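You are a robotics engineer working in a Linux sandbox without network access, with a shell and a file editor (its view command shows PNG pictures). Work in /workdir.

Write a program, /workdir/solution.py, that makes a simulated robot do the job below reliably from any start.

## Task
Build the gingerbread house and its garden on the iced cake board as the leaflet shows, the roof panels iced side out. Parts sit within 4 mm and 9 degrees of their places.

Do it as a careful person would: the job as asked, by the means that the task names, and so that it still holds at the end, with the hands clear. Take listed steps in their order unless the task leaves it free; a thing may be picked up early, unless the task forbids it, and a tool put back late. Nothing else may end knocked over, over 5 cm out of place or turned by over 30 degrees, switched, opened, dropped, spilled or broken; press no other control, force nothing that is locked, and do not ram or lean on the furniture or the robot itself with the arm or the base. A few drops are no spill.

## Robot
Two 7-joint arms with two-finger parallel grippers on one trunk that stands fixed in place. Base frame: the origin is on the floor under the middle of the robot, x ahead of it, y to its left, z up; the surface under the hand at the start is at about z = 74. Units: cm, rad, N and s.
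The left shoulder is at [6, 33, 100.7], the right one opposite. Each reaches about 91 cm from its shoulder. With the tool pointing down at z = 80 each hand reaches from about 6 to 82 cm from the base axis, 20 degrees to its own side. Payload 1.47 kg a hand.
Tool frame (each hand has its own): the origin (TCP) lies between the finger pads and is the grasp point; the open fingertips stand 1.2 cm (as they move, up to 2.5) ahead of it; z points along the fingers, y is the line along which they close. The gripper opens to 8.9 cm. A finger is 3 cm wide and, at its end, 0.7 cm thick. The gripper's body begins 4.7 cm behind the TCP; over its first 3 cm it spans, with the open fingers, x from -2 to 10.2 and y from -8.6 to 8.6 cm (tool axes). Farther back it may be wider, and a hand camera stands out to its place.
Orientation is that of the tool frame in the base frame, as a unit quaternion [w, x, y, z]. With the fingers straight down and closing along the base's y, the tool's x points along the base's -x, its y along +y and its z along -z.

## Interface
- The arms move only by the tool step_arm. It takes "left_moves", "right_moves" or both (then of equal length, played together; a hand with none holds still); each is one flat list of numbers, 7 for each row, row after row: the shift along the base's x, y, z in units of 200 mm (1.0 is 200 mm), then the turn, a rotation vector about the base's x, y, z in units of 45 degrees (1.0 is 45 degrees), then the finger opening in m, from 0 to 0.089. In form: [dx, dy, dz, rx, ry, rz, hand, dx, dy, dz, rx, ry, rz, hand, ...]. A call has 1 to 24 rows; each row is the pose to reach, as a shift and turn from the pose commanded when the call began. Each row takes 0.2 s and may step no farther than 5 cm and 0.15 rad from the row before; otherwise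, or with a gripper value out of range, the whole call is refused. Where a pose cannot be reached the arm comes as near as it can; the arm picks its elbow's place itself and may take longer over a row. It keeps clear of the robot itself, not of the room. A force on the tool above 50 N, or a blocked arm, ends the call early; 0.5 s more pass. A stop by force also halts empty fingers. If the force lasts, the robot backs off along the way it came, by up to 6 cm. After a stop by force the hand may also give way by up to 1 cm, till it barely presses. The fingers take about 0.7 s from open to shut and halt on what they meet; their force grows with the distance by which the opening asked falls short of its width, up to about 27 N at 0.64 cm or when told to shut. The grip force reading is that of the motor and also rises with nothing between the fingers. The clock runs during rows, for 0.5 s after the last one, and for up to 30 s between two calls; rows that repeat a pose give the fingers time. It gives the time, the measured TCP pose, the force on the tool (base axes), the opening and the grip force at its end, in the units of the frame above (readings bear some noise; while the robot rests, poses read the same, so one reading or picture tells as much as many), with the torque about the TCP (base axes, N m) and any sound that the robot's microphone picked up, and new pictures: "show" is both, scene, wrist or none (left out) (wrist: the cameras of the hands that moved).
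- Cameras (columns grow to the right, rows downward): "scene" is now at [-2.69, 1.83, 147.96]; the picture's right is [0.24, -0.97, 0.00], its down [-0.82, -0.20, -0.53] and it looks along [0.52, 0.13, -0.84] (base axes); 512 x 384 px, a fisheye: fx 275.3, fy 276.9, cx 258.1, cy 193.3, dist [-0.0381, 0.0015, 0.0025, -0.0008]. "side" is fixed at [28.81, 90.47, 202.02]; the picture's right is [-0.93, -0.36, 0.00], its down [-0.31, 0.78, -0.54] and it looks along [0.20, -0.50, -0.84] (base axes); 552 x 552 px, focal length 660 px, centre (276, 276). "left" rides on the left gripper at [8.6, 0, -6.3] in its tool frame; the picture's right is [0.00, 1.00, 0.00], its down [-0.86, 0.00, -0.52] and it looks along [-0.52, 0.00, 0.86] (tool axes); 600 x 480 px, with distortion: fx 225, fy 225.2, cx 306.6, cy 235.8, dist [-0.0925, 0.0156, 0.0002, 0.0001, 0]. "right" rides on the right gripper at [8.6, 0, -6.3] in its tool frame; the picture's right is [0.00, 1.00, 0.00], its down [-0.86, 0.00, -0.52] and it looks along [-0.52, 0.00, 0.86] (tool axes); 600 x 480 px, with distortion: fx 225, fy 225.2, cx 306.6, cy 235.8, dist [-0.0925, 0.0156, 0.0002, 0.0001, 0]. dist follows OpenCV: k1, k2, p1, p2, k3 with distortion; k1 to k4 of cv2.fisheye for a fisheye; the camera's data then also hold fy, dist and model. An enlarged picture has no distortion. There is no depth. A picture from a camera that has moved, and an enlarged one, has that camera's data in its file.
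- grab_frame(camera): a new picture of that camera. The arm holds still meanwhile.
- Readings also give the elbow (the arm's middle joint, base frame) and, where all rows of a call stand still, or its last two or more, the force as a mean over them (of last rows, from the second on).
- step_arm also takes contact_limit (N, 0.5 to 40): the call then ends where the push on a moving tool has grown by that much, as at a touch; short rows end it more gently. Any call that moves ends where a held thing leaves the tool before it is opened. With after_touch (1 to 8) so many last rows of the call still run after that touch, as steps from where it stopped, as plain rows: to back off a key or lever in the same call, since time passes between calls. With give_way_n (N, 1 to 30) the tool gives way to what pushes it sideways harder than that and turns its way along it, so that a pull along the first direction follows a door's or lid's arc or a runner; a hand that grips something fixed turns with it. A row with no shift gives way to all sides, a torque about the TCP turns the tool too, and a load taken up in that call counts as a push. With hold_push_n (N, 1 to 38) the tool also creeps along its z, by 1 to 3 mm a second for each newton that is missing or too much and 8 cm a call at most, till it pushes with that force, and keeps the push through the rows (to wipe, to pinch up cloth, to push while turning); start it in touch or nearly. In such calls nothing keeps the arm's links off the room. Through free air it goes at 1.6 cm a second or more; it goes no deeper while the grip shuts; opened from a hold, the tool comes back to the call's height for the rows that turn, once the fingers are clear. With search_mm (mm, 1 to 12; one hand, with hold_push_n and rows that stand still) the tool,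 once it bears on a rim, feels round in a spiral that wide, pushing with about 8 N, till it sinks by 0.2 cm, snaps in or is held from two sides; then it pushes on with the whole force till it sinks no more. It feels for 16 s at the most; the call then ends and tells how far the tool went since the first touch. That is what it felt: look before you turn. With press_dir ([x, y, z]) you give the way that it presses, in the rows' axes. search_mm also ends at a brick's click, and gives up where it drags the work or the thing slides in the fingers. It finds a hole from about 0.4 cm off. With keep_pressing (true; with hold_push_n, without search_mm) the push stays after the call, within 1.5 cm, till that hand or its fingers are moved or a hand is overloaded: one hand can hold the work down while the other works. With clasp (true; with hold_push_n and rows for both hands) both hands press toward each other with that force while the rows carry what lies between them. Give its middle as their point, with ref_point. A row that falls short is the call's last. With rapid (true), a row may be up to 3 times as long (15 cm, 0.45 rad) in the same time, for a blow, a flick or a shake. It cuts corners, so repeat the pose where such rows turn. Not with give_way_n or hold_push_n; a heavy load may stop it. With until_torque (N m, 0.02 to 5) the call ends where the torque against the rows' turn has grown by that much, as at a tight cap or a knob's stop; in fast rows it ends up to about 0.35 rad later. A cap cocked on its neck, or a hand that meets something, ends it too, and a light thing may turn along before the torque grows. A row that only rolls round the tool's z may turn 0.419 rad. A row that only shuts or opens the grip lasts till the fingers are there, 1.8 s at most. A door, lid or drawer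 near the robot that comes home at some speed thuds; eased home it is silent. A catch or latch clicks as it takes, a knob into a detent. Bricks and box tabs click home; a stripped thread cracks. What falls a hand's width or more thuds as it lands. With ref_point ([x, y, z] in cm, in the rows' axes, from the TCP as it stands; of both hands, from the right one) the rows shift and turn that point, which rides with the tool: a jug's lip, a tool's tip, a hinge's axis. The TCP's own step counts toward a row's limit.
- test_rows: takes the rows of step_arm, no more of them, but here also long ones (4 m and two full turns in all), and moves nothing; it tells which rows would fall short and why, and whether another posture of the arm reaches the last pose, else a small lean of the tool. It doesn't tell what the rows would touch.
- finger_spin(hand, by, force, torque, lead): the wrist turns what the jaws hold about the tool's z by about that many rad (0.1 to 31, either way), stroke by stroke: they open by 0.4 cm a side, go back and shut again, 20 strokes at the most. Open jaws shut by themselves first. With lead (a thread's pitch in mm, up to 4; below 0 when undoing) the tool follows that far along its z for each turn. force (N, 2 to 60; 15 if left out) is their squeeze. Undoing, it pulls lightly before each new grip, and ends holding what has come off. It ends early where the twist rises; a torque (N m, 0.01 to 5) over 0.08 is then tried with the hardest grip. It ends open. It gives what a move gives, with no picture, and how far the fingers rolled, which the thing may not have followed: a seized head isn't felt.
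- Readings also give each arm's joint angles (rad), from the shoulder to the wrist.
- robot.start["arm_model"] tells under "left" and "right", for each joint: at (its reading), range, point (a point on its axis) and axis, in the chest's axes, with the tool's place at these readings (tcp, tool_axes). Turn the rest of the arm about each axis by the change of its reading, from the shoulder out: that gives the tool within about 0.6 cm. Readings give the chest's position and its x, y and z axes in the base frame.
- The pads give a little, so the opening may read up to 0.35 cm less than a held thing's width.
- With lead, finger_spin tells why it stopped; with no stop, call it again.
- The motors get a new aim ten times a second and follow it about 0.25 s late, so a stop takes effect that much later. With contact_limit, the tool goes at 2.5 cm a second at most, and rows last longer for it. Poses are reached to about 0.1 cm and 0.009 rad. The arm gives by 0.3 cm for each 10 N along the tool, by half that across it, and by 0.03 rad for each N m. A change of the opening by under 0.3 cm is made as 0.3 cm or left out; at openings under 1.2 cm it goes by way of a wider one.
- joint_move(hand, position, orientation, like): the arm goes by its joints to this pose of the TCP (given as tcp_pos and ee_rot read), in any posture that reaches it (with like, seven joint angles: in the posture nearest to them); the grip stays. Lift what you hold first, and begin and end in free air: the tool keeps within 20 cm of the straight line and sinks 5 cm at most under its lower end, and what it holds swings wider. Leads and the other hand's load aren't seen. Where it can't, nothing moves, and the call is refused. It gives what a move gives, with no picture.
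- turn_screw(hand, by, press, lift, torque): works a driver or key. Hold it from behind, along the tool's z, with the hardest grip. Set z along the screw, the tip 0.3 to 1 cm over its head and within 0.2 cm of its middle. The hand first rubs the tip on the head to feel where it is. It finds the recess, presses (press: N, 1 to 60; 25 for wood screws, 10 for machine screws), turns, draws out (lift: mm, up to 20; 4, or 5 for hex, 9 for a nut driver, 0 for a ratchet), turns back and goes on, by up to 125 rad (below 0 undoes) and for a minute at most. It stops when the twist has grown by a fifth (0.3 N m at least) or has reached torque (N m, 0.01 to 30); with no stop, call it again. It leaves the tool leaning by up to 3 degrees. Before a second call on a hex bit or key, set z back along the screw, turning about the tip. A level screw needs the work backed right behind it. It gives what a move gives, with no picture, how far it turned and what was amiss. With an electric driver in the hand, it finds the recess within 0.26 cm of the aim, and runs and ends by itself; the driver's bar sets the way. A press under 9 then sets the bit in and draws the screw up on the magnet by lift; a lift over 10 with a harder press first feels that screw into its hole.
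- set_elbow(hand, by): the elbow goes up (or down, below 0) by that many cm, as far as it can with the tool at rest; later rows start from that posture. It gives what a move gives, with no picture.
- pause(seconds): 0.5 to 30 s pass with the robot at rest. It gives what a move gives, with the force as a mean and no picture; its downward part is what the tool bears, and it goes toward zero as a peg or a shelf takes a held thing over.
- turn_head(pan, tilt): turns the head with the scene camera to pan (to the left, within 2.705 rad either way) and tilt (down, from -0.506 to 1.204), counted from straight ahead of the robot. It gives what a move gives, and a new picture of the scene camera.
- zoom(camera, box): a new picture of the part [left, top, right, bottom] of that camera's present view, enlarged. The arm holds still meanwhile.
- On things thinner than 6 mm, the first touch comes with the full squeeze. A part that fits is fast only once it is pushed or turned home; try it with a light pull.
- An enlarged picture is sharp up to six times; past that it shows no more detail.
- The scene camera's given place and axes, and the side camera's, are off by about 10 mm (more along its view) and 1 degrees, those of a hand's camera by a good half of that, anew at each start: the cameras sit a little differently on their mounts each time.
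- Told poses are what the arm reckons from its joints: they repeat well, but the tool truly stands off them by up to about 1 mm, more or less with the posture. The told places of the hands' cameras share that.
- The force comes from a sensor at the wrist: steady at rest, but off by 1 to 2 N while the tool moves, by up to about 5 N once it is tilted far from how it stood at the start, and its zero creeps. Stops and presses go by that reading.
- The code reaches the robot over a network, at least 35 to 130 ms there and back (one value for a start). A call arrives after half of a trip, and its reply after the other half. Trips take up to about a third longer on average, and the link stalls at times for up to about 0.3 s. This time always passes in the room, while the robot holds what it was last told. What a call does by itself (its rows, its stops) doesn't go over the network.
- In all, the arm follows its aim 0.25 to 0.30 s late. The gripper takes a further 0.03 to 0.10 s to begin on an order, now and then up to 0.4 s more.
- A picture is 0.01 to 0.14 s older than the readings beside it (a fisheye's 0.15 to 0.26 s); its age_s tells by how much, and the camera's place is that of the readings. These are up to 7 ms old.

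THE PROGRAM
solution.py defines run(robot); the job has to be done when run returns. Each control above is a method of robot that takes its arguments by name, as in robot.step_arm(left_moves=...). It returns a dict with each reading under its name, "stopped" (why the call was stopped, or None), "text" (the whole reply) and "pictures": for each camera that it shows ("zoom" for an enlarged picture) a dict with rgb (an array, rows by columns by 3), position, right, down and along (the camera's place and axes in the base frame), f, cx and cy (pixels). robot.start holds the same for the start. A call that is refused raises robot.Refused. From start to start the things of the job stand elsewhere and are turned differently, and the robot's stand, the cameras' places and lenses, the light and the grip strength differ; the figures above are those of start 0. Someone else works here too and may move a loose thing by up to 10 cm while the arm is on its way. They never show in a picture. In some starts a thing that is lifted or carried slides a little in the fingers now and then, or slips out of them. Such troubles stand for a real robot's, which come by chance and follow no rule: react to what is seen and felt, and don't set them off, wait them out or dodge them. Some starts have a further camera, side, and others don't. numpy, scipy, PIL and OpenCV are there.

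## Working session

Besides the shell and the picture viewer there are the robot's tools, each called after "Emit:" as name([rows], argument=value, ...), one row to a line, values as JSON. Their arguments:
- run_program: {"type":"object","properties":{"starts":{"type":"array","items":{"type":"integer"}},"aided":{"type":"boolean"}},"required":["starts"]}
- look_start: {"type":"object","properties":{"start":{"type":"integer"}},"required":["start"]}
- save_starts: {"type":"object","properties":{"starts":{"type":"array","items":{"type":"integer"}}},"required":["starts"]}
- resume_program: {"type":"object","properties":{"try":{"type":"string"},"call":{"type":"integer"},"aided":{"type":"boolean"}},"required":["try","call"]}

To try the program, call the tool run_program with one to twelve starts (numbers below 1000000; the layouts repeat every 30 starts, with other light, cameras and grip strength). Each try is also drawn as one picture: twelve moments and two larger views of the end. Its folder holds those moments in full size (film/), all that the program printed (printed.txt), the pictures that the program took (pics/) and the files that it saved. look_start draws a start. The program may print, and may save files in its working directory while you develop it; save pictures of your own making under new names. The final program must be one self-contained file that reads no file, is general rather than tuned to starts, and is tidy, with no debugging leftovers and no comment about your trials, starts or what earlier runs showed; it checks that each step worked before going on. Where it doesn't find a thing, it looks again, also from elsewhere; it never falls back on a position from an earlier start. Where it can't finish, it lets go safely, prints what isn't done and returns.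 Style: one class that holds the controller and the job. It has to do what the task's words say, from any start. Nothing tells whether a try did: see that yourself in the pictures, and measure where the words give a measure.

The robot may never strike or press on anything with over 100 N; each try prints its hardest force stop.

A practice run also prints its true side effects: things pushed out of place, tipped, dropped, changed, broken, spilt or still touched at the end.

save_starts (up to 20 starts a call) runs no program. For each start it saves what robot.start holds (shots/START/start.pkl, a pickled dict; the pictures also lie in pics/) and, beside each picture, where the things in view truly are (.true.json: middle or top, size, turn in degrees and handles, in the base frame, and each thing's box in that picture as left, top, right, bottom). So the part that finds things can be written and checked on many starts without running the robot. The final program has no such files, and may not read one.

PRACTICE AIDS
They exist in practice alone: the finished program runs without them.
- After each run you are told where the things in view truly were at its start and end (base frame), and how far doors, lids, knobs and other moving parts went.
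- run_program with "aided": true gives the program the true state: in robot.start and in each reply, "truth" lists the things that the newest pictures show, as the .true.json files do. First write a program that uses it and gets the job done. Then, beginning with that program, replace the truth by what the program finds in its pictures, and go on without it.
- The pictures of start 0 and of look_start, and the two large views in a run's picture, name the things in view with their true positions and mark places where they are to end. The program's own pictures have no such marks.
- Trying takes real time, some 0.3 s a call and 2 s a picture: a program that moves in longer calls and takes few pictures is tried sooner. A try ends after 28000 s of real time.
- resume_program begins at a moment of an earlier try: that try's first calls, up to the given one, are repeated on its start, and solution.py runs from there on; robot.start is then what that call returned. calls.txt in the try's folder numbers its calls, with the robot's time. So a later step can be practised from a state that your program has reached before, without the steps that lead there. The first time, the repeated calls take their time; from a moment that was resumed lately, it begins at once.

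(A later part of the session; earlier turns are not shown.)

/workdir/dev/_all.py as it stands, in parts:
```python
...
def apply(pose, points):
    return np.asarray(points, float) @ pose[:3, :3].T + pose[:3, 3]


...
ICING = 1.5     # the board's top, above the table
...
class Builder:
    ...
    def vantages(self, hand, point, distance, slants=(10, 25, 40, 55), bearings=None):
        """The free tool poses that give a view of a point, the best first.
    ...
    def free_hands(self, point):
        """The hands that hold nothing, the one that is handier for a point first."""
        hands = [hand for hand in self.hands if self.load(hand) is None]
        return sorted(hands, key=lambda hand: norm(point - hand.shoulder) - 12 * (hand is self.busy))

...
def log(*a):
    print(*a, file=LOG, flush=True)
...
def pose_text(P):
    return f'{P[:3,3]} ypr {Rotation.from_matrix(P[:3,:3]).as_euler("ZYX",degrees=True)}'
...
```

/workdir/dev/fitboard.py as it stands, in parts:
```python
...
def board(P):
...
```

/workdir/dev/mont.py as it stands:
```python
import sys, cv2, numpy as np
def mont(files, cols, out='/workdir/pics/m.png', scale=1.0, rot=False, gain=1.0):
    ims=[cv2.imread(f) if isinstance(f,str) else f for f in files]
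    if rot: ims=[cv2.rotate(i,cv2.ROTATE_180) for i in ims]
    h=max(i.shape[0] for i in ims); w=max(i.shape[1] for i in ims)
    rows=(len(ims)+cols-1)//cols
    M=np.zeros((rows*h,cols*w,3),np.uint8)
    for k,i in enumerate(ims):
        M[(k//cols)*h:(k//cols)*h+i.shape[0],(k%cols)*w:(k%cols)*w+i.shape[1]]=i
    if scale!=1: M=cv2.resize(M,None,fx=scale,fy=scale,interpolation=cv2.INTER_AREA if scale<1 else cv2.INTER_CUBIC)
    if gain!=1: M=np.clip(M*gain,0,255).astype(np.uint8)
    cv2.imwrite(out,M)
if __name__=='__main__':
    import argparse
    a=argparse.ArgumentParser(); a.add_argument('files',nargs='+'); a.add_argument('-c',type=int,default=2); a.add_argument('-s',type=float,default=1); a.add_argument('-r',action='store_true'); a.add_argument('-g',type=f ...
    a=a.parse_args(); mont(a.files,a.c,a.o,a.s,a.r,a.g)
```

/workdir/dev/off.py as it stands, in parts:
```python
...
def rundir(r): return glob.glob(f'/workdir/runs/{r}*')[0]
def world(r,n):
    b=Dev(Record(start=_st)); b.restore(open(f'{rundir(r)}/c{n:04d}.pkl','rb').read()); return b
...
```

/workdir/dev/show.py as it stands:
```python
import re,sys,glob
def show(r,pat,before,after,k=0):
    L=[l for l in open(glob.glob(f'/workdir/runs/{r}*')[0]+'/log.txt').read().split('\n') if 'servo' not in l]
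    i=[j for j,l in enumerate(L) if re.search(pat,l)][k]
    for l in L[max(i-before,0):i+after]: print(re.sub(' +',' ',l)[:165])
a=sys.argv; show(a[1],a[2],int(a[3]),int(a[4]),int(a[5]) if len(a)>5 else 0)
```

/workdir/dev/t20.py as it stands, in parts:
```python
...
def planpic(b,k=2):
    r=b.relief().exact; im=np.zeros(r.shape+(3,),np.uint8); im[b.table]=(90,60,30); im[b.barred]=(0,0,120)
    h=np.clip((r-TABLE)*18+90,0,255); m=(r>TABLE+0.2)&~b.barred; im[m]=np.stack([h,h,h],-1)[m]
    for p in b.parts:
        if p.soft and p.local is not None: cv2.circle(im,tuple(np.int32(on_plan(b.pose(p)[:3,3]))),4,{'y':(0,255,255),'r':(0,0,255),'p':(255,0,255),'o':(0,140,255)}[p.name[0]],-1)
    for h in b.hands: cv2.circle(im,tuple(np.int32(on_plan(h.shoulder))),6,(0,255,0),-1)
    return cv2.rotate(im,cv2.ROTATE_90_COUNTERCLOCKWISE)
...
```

```bash
cd /workdir; for r in 30 31 32 34 35 36 38 39; do echo "--- $r"; grep -E "TROUBLE|sank.*|verify roof" runs/026_start$r/log.txt | grep -E -B1 "TROUBLE|verify roof" | grep -v '^--' | sed -E 's/ +/ /g' | cut -c1-190 | head -14; done
```

```text
--- 30
TROUBLE the yellow gumdrop has slipped out of the fingers
 sank [ 0.06 -0.12 0.34 0.13 -0.11 0.08] -0.34 [-1.0, 0.4, 1.9] true-belief [0.02 0.11 0.12] yaw 0.3 tilt 34
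TROUBLE the roof panel did not go into its place
 sank [ 0.04 -0.11 0.26 -0.09 0.22 0.29] -0.26 [-1.4, 0.6, 2.3] true-belief [ 0.03 -0. -0.02] yaw -0.3 tilt 34
TROUBLE the roof panel did not go into its place
 sank [ 0.03 -0.08 0.29 0.34 0.14 -0.11] -0.29 [-1.3, 0.1, 2.5] true-belief [-0.08 -0. 0.01] yaw 0.3 tilt 34
TROUBLE the roof panel did not go into its place
 sank [-0.02 -0.1 0.29 0.17 0.04 0.08] -0.29 [-1.0, 0.6, 3.2] true-belief [-0.04 0.01 0.02] yaw 0.4 tilt 34
TROUBLE the roof panel did not go into its place
 sank [ 0.04 -0.17 0.33 -0. -0.03 -0.18] -0.33 [-1.3, 0.4, 2.7] true-belief [-0.06 -0.02 -0. ] yaw 0.2 tilt 34
TROUBLE the roof panel did not go into its place
 sank [ 0.01 -0.09 0.25 0.27 0.22 -0.15] -0.25 [-1.0, 0.5, 2.6] true-belief [-0.08 -0.01 -0.04] yaw 0.3 tilt 34
TROUBLE the roof panel did not go into its place
 sank [ 0.05 -0.05 0.31 0.49 -0.12 0.21] -0.31 [-1.1, 0.7, 2.7] true-belief [-0.06 -0.01 0.04] yaw 0.4 tilt 34
--- 31
 #154 stopped: stopped in row 4 (left hand): it sank and bears again, or is held from two sides; the comm
TROUBLE the wall did not go into its place
 sank [ 0.12 -0.07 0.28 0.07 -0.39 -0.35] -0.28 [-0.7, 1.2, 2.2] true-belief [0.2 0.04 0.05] yaw 0.3 tilt 34
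TROUBLE the roof panel did not go into its place
 sank [ 0.05 -0.07 0.31 0.41 0.02 -0.06] -0.31 [-0.8, 0.8, 2.3] true-belief [0.25 0.06 0.08] yaw -0.2 tilt 34
TROUBLE the roof panel did not go into its place
 sank [ 0.06 -0.1 0.3 0.33 -0.05 -0.03] -0.3 [-0.8, 0.6, 2.2] true-belief [0.27 0.01 0.02] yaw -0.3 tilt 34
TROUBLE the roof panel did not go into its place
TROUBLE the roof panel has slipped out of the fingers
 sank [ 0.06 -0.14 0.29 -0. 0.01 0.08] -0.29 [-1.1, 1.2, 3.2] true-belief [-0.14 0.05 0.02] yaw 0.8 tilt 34
TROUBLE the roof panel did not go into its place
 sank [ 0.07 -0.11 0.3 0.25 -0.01 0.32] -0.3 [-0.9, 0.9, 2.1] true-belief [-0.07 0.07 0.06] yaw 0.0 tilt 34
TROUBLE the roof panel did not go into its place
 sank [ 0.05 -0.14 0.33 0.16 0.1 -0.14] -0.33 [-0.8, 1.2, 2.8] true-belief [-0.07 0.09 0.08] yaw -0.3 tilt 34
--- 32
 sank [ 0.04 -0.06 0.3 0.34 0.2 -0.24] -0.3 [0.3, 0.6, 3.4] true-belief [-0.07 -0.02 0.02] yaw -0.3 tilt 34
TROUBLE the roof panel did not go into its place
 sank [ 0.12 -0.05 0.26 0.28 -0.01 -0.04] -0.26 [0.1, 0.7, 3.7] true-belief [ 0. -0.04 -0.02] yaw -0.2 tilt 34
TROUBLE the roof panel did not go into its place
 sank [ 0.09 -0.4 -0.27 0.7 0.06 -0.22] 0.27 [-0.4, 0.8, 1.6] true-belief [ 0.02 -0.02 -1.04] yaw -0.3 tilt 36
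 verify roof panel 0.44 0.77 False TRUE [ 0.03 0.23 -0.12] true-belief [-0.01 0.16 0.01] yaw 1.1 tilt 45
TROUBLE the roof panel does not sit in its place
 sank [-0.02 0.05 0.24 0.06 -0.01 0.07] -0.24 [0.5, -0.1, 2.3] true-belief [-0.02 0.01 0.02] yaw -0.1 tilt 34
TROUBLE the roof panel did not go into its place
 sank [-0.06 0.02 0.22 0.06 0.04 -0.09] -0.22 [0.7, 0.0, 1.6] true-belief [-0.07 -0. 0. ] yaw -0.3 tilt 34
TROUBLE the roof panel did not go into its place
 sank [ 0.04 -0.06 0.19 0.12 0.03 0.24] -0.19 [0.3, 0.3, 2.2] true-belief [-0.05 0. 0.03] yaw 0.0 tilt 34
TROUBLE the roof panel did not go into its place
 sank [-0. 0.04 0.24 0.13 0.05 0.12] -0.24 [0.9, 0.3, 1.7] true-belief [-0.03 0.01 0.02] yaw -0.2 tilt 34
--- 34
 sank [ 0.01 -0.11 -1.9 0.17 -0.15 -0.07] 1.9 [-0.6, 0.4, -0.1] true-belief [ 0.13 -0.16 -2. ] yaw 0.2 tilt 0
TROUBLE no room to stand the gable
 sank [-0.05 -0.04 -1.88 0.32 0.02 -0.2 ] 1.88 [0.1, 0.2, 0.3] true-belief [ 0.08 -0.09 -1.98] yaw 0.0 tilt 0
TROUBLE no room to stand the gable
 sank [ 0.02 -0.05 -1.87 0.16 0.01 0.09] 1.87 [-0.5, 0.7, 0.1] true-belief [ 0.09 -0.13 -1.97] yaw 0.3 tilt 0
TROUBLE no room to stand the gable
 sank [ 0.04 -0.06 -1.87 0.16 0.01 0.11] 1.87 [-0.3, 0.0, 0.2] true-belief [ 0.1 -0.14 -1.97] yaw 0.3 tilt 0
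TROUBLE no room to stand the gable
 sank [ 0.03 -0.08 -1.91 0.01 -0.16 0.24] 1.91 [-0.5, 0.1, 0.3] true-belief [ 0.1 -0.13 -2.01] yaw -0.5 tilt 0
TROUBLE no room to stand the gable
 sank [ 0.02 -0.03 -1.89 0.48 0.19 -0.12] 1.89 [-0.2, 0.0, -0.1] true-belief [ 0.09 -0.13 -1.99] yaw 0.1 tilt 0
TROUBLE no room to stand the gable
 sank [-0. -0.05 -1.88 -0.01 0.16 -0.12] 1.88 [-0.2, 0.3, 0.0] true-belief [ 0.12 -0.1 -1.98] yaw 0.1 tilt 0
TROUBLE no room to stand the gable
--- 35
 sank [-0.04 0.02 0.32 -0.47 -0.13 0.35] -0.32 [1.0, 0.4, 3.7] true-belief [ 0.06 -0.03 -0.07] yaw -0.1 tilt 35
TROUBLE the roof panel did not go into its place
 sank [ 0.02 0.21 0.2 -0.14 -0.01 -0.17] -0.2 [0.6, 0.8, 5.0] true-belief [ 0.07 -0.04 -0.31] yaw 0.4 tilt 35
TROUBLE the roof panel did not go into its place
 sank [ 0.05 0.06 0.08 -0.24 0.3 -0.05] -0.08 [0.8, 0.3, 0.3] true-belief [-0. -0.06 -0.34] yaw 0.3 tilt 35
 verify roof panel 0.97 1.0 False TRUE [-0.04 -0.11 -0.12] true-belief [ 0.18 -0.08 -0.03] yaw -0.7 tilt 45
 sank [ 0.07 -0.13 0.3 0.54 0.09 0.04] -0.3 [-2.2, 1.8, 2.6] true-belief [-0.04 -0.13 -0.1 ] yaw -0.4 tilt 35
 verify roof panel 0.97 1.0 False TRUE [ 0.01 -0.07 -0.12] true-belief [-0.02 -0.28 -0.26] yaw 0.5 tilt 45
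TROUBLE the candy stick is not where it was
 sank [-0. -0.01 -0.14 0.1 0.13 -0.04] 0.14 [-0.6, -0.3, -0.1] 
TROUBLE the purple gumdrop does not sit in its place
 sank [ 0.06 -0.01 0.06 0.1 -0.13 -0.04] -0.06 [-0.8, 0.3, 1.0] true-belief [-0.09 -0.16 -0.01] yaw -0.3 tilt 1
TROUBLE the left hand gets no view of a place
TROUBLE the left hand gets no view of a place
--- 36
 sank [ 0.05 -0.05 0.29 0.43 0.18 0.33] -0.29 [-1.7, -1.0, 2.5] true-belief [ 0.01 -0.06 -0.01] yaw -0.5 tilt 34
TROUBLE the roof panel did not go into its place
 sank [ 0.1 -0.09 0.29 0.3 0.04 0.16] -0.29 [-1.7, -0.7, 2.4] true-belief [ 0.04 -0.03 -0.01] yaw 0.3 tilt 34
TROUBLE the roof panel did not go into its place
 sank [ 0.05 -0.11 0.33 0.42 0.28 0.07] -0.33 [-1.5, -1.3, 2.2] true-belief [ 0.11 -0.01 0.03] yaw 0.3 tilt 34
TROUBLE the roof panel did not go into its place
 sank [-0.03 -0.07 0.31 0.59 0.12 0.16] -0.31 [-1.7, -1.3, 2.3] true-belief [ 0.03 -0.03 0.02] yaw 0.3 tilt 35
TROUBLE the roof panel did not go into its place
 sank [ 0.06 -0.12 0.32 0.3 -0.13 0.1 ] -0.32 [-1.8, -1.3, 2.6] true-belief [0.11 0.01 0.03] yaw 0.1 tilt 34
TROUBLE the roof panel did not go into its place
 sank [ 0.05 -0.08 0.23 -0.02 0.07 -0.39] -0.23 [-2.1, -1.1, 2.9] true-belief [ 0.1 0.02 -0.01] yaw -0.2 tilt 34
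TROUBLE the roof panel did not go into its place
 sank [ 0.04 -0.13 0.33 0.25 -0.04 0.14] -0.33 [-2.3, -1.3, 3.0] true-belief [0.1 0.02 0.04] yaw 0.2 tilt 34
TROUBLE the roof panel did not go into its place
--- 38
 sank [ 0.02 -0.08 0.29 0.28 -0.1 -0.18] -0.29 [0.3, 0.3, 3.3] true-belief [ 0.05 -0.03 0. ] yaw -0.5 tilt 34
TROUBLE the roof panel did not go into its place
 sank [-0.02 -0.06 0.28 -0.06 -0.02 0.02] -0.28 [0.3, 1.0, 2.8] true-belief [-0.1 0.01 0.04] yaw -0.2 tilt 34
TROUBLE the roof panel did not go into its place
 sank [ 0.04 -0.12 0.04 0.18 0.04 0.01] -0.04 [0.8, 0.6, 0.8] true-belief [-0.1 -0.01 -0.26] yaw -0.2 tilt 34
 verify roof panel 0.67 0.94 False TRUE [-0.01 0.13 -0.12] true-belief [0.07 0.2 0.15] yaw -0.5 tilt 45
 sank [-0.01 -0.06 0.27 0.21 -0.03 -0.32] -0.27 [-1.2, 0.2, 2.5] true-belief [-0.02 -0.02 -0. ] yaw 0.4 tilt 34
TROUBLE the roof panel did not go into its place
 sank [ 0.06 -0.07 0.32 0.28 -0.06 -0.13] -0.32 [-1.2, 1.2, 2.9] true-belief [ 0.01 -0.01 0.05] yaw -0.5 tilt 34
TROUBLE the roof panel did not go into its place
 sank [ 0.06 -0.07 0.26 0.2 0.11 0.16] -0.26 [-1.8, 0.2, 2.4] true-belief [0.05 0.01 0. ] yaw -0.1 tilt 34
TROUBLE the roof panel did not go into its place
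 sank [ 0.06 -0.15 -1.57 0.2 -0.14 -0.11] 1.57 [-1.3, 0.8, 1.7] true-belief [-0.06 -0.02 -1.9 ] yaw -0.5 tilt 34
 verify roof panel 0.62 0.76 False TRUE [ 0.01 -0.07 -0.12] true-belief [-0.15 -0.08 -0.12] yaw -0.7 tilt 45
--- 39
 sank [ 0.06 0.08 0.32 -0.35 -0.22 -0.17] -0.32 [0.8, 0.2, 4.2] true-belief [-0.06 -0.05 0.01] yaw -0.0 tilt 35
TROUBLE the roof panel did not go into its place
 sank [-0.03 0.04 0.24 -0.3 0.16 0.27] -0.24 [1.2, -0.3, 2.8] true-belief [-0.11 -0.01 -0.01] yaw 0.2 tilt 34
TROUBLE the roof panel did not go into its place
 sank [ 0.03 0.02 0.25 -0.13 0.2 0.05] -0.25 [1.1, -0.1, 4.8] true-belief [-0.08 -0.02 0.01] yaw -0.1 tilt 34
TROUBLE the roof panel did not go into its place
 sank [ 0.06 0.03 0.28 -0.21 0.13 0.03] -0.28 [1.6, 0.3, 4.2] true-belief [-0.01 0. 0.05] yaw -0.0 tilt 34
TROUBLE the roof panel did not go into its place
 sank [0.01 0.07 0.22 0.28 0.08 0.07] -0.22 [1.3, -0.6, 3.3] true-belief [ 0.03 -0. -0.02] yaw 0.0 tilt 34
TROUBLE the roof panel did not go into its place
 sank [-0.04 0.1 0.27 -0.33 -0.16 0.19] -0.27 [1.2, -0.1, 4.4] true-belief [0.01 0.06 0.02] yaw 0.3 tilt 34
TROUBLE the roof panel did not go into its place
 sank [ 0.02 0.05 0.22 -0.19 -0.23 -0.17] -0.22 [1.1, -0.2, 3.9] true-belief [-0.05 -0. -0.03] yaw 0.0 tilt 34
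TROUBLE the roof panel did not go into its place
```

```bash
cd /workdir; for r in 30 31 32 35 36 38 39; do echo "--- $r"; awk '/put gable/{n++} n>=2' runs/026_start$r/log.txt | grep -E "coverage|hover|fit house rack" | head -3 | sed -E 's/ +/ /g' | cut -c1-170; done; grep -E "mount" runs/026_start31/log.txt | sed -E 's/ +/ /g' | cut -c1-170 | sed -n '5p;10p'
```

```text
--- 30
 fit house rack v[180] reach 0.6 support 0.86 moved [-0.06 0.05 -0.04 -0.03 0.2 0.12] 
 coverage 0.97 true-belief [0.13 0.04 0. ] yaw 0.3 tilt 0
 hover 0.67 22.9 true-belief [-0.02 0.14 0.06] yaw -0.2 tilt 34
--- 31
 fit house rack v[247] reach 0.6 support 0.88 moved [-0. 0. -0.18 0.09 0.17 0.06] 
 coverage 0.99 true-belief [ 0.2 -0.13 0. ] yaw -0.2 tilt 0
 hover 0.6 27.9 true-belief [ 0.16 0.03 -0.01] yaw -0.2 tilt 34
--- 32
 fit house rack v[167] reach 0.6 support 0.88 moved [-0.03 0.06 -0.22 -0.09 0.24 0.03] 
 coverage 0.99 true-belief [-0.07 -0.06 0. ] yaw -0.4 tilt 0
 hover 0.64 27.6 true-belief [-0.06 -0.07 0.02] yaw 0.6 tilt 34
--- 35
 fit house rack v[167] reach 0.6 support 0.83 moved [ 0.08 0.02 -0.23 -0.26 0.27 0.02] 
 coverage 0.99 true-belief [ 0.06 -0.2 0. ] yaw 0.6 tilt 0
 hover 0.6 28.0 true-belief [ 0.03 -0.09 0.02] yaw 0.4 tilt 34
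--- 36
 fit house rack v[169] reach 0.6 support 0.85 moved [-0.02 0.03 -0.2 -0.11 0.09 0.05] 
 coverage 0.99 true-belief [-0.01 0.12 0. ] yaw -0.0 tilt 0
 hover 0.59 27.3 true-belief [ 0.01 0.03 -0.04] yaw -0.2 tilt 34
--- 38
 fit house rack v[192] reach 0.6 support 0.85 moved [ 0.03 0.02 -0.25 -0.16 0.17 0.05] 
 coverage 0.98 true-belief [-0.06 0.1 0. ] yaw 0.2 tilt 0
 hover 0.6 27.5 true-belief [-0.01 -0.01 -0.03] yaw -0.3 tilt 34
--- 39
 fit house rack v[174] reach 0.6 support 0.72 moved [ 0.02 0.03 -0.16 -0.05 -0.08 -0.06] 
 coverage 0.98 true-belief [-0. -0.05 0. ] yaw -0.4 tilt 0
 hover 0.65 27.8 true-belief [-0.05 0.01 -0.01] yaw 0.3 tilt 34
 mount left 5 [ 0.17 -0.01 -0.97 -0.28 0.07 -0.03] 3.2 true-belief [ 0.06 0.13 -0.04] yaw 0.0 tilt 0
 mount right 5 [ 0.39 0.25 -0.5 -0.11 0.04 -0.05] 1.5 true-belief [-0.03 0.05 -0.04] yaw 0.2 tilt 0
```

```bash
cd /workdir; python - <<'E'
import re,glob,numpy as np,collections
np.set_printoptions(precision=2,suppress=True)
D=collections.defaultdict(list)
for f in glob.glob('runs/02[3-6]_*/log.txt'):
    for l in open(f):
        m=re.match(r'\s+verify (.*?) [\d.]+ .*TRUE \[(.*?)\]',l)
        if m: D[m[1]].append([float(x) for x in m[2].split()])
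for k,v in D.items():
    v=np.array(v); v=v[np.abs(v).max(1)<0.8]; print(k,len(v),'mean',v.mean(0),'sd',v.std(0),'max',np.abs(v).max(0))
E
```

```text
wall 18 mean [-0.   0.  -0.1] sd [0.08 0.07 0.  ] max [0.12 0.11 0.1 ]
gable 16 mean [ 0.   0.  -0.1] sd [0.11 0.07 0.  ] max [0.2  0.12 0.1 ]
roof panel 9 mean [ 0.01  0.05 -0.12] sd [0.08 0.14 0.  ] max [0.17 0.26 0.12]
candy stick 3 mean [ 0.04  0.14 -0.13] sd [0.07 0.01 0.05] max [0.13 0.15 0.16]
tree foot 6 mean [-0.03 -0.01 -0.07] sd [0.05 0.09 0.  ] max [0.1  0.13 0.07]
tree top 6 mean [-0.01 -0.09 -0.07] sd [0.1  0.09 0.  ] max [0.22 0.22 0.07]
fence 6 mean [ 0.01 -0.06 -0.15] sd [0.05 0.06 0.  ] max [0.09 0.16 0.15]
man 6 mean [-0.03 -0.05 -0.07] sd [0.05 0.05 0.  ] max [0.09 0.1  0.07]
```

```bash
cd /workdir; python dev/show.py 026_start32 'verify roof panel 0.44' 8 14; python dev/show.py 026_start31 'does not sit' 6 12
```

```text
TROUBLE the roof panel did not go into its place
== #214 t=547 cpu=70 real=748 trouble
 hover 0.64 27.9 true-belief [ 0.04 -0.02 -1.09] yaw -0.1 tilt 34
 fit board v[217] reach 0.6 support 0.78 moved [-0.02 0.02 0.05 0.17 0.1 0.02] true-belief [ 0.06 -0.16 -0.09] yaw -0.2 tilt 0
 #222 stopped: stopped in row 10 (left hand): the force on the tool changed by as much as was asked; the 
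 sank [ 0.09 -0.4 -0.27 0.7 0.06 -0.22] 0.27 [-0.4, 0.8, 1.6] true-belief [ 0.02 -0.02 -1.04] yaw -0.3 tilt 36
 fit board v[226] reach 0.6 support 0.79 moved [ 0.01 -0.03 -0.02 0.17 0.04 -0.01] true-belief [ 0.05 -0.13 -0.02] yaw -0.2 tilt 0
 fit roof panel v[226] reach 0.5 support 0.44 moved [-0.12 -0.11 -0.02 -1.33 0.24 -1.58] TRUE [ 0.03 0.23 -0.12] true-belief [-0.01 0.16 0.01] yaw 1.1 tilt 45
 verify roof panel 0.44 0.77 False TRUE [ 0.03 0.23 -0.12] true-belief [-0.01 0.16 0.01] yaw 1.1 tilt 45
TROUBLE the roof panel does not sit in its place
== #226 t=573 cpu=72 real=786 trouble
 fit board v[229] reach 0.6 support 0.65 moved [ 0.03 -0.11 -0.15 -0.04 0. -0.05] true-belief [ 0.02 -0.02 0.11] yaw -0.1 tilt 0
 fit board v[229] reach 2.0 support 0.66 moved [ 0.04 -0.13 -0.18 -0.25 -0.04 -0.04] true-belief [ 0.02 -0.01 0.14] yaw -0.2 tilt 0
 fit board v[229] reach 2.0 support 0.08 moved [-0.64 0.05 -0.51 -0.11 0.19 -0.95] true-belief [0.31 8.17 0.49] yaw -4.0 tilt 0
 fit board v[229] reach 2.0 support 0.65 moved [-0.11 0.02 -0.18 -0.27 -0.05 -4.84] true-belief [ 0.02 -0.01 0.14] yaw -0.2 tilt 0
 fit board v[232] reach 0.6 support 0.74 moved [ 0.02 -0.01 0.02 0.04 0.03 -0.1 ] true-belief [ 0.03 -0.12 -0.06] yaw -0.1 tilt 0
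 fit board v[235] reach 0.6 support 0.96 moved [ 0.02 0.03 -0.01 -0.08 -0. 0.15] true-belief [ 0.01 -0.16 -0.03] yaw -0.2 tilt 0
 fit roof panel v[228, 231, 234] reach 0.5 support 0.90 moved [-0.13 0.29 0.03 1.82 -0.25 1.75] true-belief [ 0.13 0. -0.02] yaw -0.3 tilt 45
 expected 0.9 0.84
 misplacement 0.25 0.5
== #235 t=598 cpu=84 real=825 put roof panel
 icing -1 0.6340487 237
 fit board v[396] reach 0.6 support 0.73 moved [0.01 0.06 0.06 0.19 0.06 0.06] true-belief [ 0.04 -0. -0.1 ] yaw -0.3 tilt 0
 #402 stopped: stopped in row 12 (left hand): the force on the tool changed by as much as was asked; the 
 sank [ 0.07 -0.44 0.02 1.15 -0.08 -0.1 ] -0.02 [-0.3, 1.1, 1.1] true-belief [-0.15 -0.01 -0.8 ] yaw 0.6 tilt 36
 fit board v[406] reach 0.6 support 0.79 moved [ 0.01 -0.07 -0.01 0.06 0.1 -0.09] true-belief [ 0.03 0.06 -0.03] yaw -0.2 tilt 0
 fit roof panel v[406] reach 0.5 support 0.44 moved [-0.1 -0.15 -0.02 0.02 -0.28 -1.11] TRUE [-0.15 0.22 -0.12] true-belief [-0.18 0.17 -0.13] yaw 0.4 tilt 45
 verify roof panel 0.44 0.75 False TRUE [-0.15 0.22 -0.12] true-belief [-0.18 0.17 -0.13] yaw 0.4 tilt 45
TROUBLE the roof panel does not sit in its place
== #406 t=1058 cpu=99 real=1401 trouble
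 fit house rack v[411] reach 0.6 support 0.88 moved [-0.05 -0.03 -0.02 -0.05 0.25 -0.07] 
 #414 stopped: stopped in row 10 (left hand): the force on the tool changed by as much as was asked; the 
 pinch -0.1600000000000108 [0.2, 0.7, 0.5]
 fit house rack v[419] reach 0.6 support 0.86 moved [-0.01 0.03 -0.02 0.08 0.25 0. ] 
 fit board v[422] reach 0.6 support 0.94 moved [-0.09 -0.08 -0.06 -0.04 0.18 0.04] true-belief [0.12 0.14 0.02] yaw -0.2 tilt 0
 #425 stopped: stopped in row 10 (left hand): the force on the tool changed by as much as was asked; the 
 pinch -0.28000000000000114 [0.3, 0.8, 0.5]
 fit board v[431] reach 0.6 support 0.93 moved [ 0.07 0.01 0. -0.11 0.24 -0.28] true-belief [ 0.1 0.17 -0.03] yaw -0.6 tilt 0
 fit garden rack v[434] reach 0.6 support 0.60 moved [-0.04 -0.02 -0.03 0.55 0.27 -0.01] 
 pinch -0.19000000000001194 [-1.7, -1.0, 3.5]
```

```bash
cd /workdir; cat dev/off.py; grep -n "TROUBLE\|^==" runs/026_start35/log.txt | tail -12; grep -n "layout" runs/026_start35/log.txt; cat dev/t20.py | head -40
```

```text
import pickle,glob,sys,os,time,json,zlib,types
_src=''.join(open(f).read() for f in sorted(glob.glob('/workdir/src/[a-y]_*.py')))+open('/workdir/src/z_dev.py').read().replace("LOG = open('log.txt', 'w')","import sys; LOG=sys.stdout")
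open('/workdir/dev/_all.py','w').write(_src); exec(compile(_src,'/workdir/dev/_all.py','exec'))
from mont import mont
_st=pickle.load(open('/workdir/shots/0/start.pkl','rb'))
def rundir(r): return glob.glob(f'/workdir/runs/{r}*')[0]
def world(r,n):
    b=Dev(Record(start=_st)); b.restore(open(f'{rundir(r)}/c{n:04d}.pkl','rb').read()); return b
def seen(r,n,b=None):
    d=pickle.load(open(f'{rundir(r)}/v{n:04d}.pkl','rb'))
    if b is None: b=Dev(Record(start=_st)); b.restore(d['world'])
    keep=b.state; b.state=pickle.loads(zlib.decompress(d['world']))['state']
    v=b.new_view(getattr(b,d['hand']),d['picture']); v.n=n; v.state=b.state; b.state=keep
    return b,v
def builder(s): return Dev(Record(start=pickle.load(open(f'/workdir/shots/{s}/start.pkl','rb'))))
442:== #616 t=1456 cpu=175 real=1983 trouble
443:TROUBLE the left hand gets no view of a place
444:== #616 t=1456 cpu=175 real=1983 trouble
445:TROUBLE the left hand gets no view of a place
446:== #616 t=1456 cpu=176 real=1984 trouble
447:TROUBLE the left hand gets no view of a place
448:== #616 t=1456 cpu=176 real=1984 trouble
449:TROUBLE the left hand gets no view of a place
450:== #616 t=1456 cpu=176 real=1984 trouble
451:TROUBLE the left hand gets no view of a place
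452:== #616 t=1456 cpu=176 real=1984 trouble
453:== #617 t=1464 cpu=177 real=1992 end
33:   layout [('house rack', array([-10.5,   1.5,   0. ])), ('garden rack', array([-6. , -1.5,  0. ]))]
from off import *
def planpic(b,k=2):
    r=b.relief().exact; im=np.zeros(r.shape+(3,),np.uint8); im[b.table]=(90,60,30); im[b.barred]=(0,0,120)
    h=np.clip((r-TABLE)*18+90,0,255); m=(r>TABLE+0.2)&~b.barred; im[m]=np.stack([h,h,h],-1)[m]
    for p in b.parts:
        if p.soft and p.local is not None: cv2.circle(im,tuple(np.int32(on_plan(b.pose(p)[:3,3]))),4,{'y':(0,255,255),'r':(0,0,255),'p':(255,0,255),'o':(0,140,255)}[p.name[0]],-1)
    for h in b.hands: cv2.circle(im,tuple(np.int32(on_plan(h.shoulder))),6,(0,255,0),-1)
    return cv2.rotate(im,cv2.ROTATE_90_COUNTERCLOCKWISE)
if __name__=='__main__':
    ims=[]
    for r,n in (('025_start31',101),('025_start35',121)):
        b=world(r,n); ims.append(planpic(b))
        for t in b.plates+[p for p in b.parts if p.soft]: print(t.name, None if t.local is None else pose_text(b.pose(t)), getattr(t.on,'name',None))
    mont(ims,2)
```

```bash
cd /workdir/dev; cat > t30.py <<'E'
from t20 import *
b=world('026_start35',616); print(pose_text(b.board.local), b.busy and b.busy.name)
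p=apply(b.board.local,(0,0,ICING+3))
for h in b.hands:
    h.gap=8.9
    print(h.name,len(list(b.vantages(h,p,24))),len(list(b.vantages(h,p,24,(20,35,50),np.arange(0,360,45)))))
print([h.name for h in b.free_hands(p)])
c=sorted(glob.glob(rundir('026_start34')+'/c*.pkl'))[-3]; b2=world('026_start34',int(c[-8:-4]))
mont([planpic(b),planpic(b2)],2)
E
python t30.py
```

```text
[48.78 10.55 74.  ] ypr [-17.69   0.     0.  ] left
left 0 98
right 27 107
['left', 'right']
```

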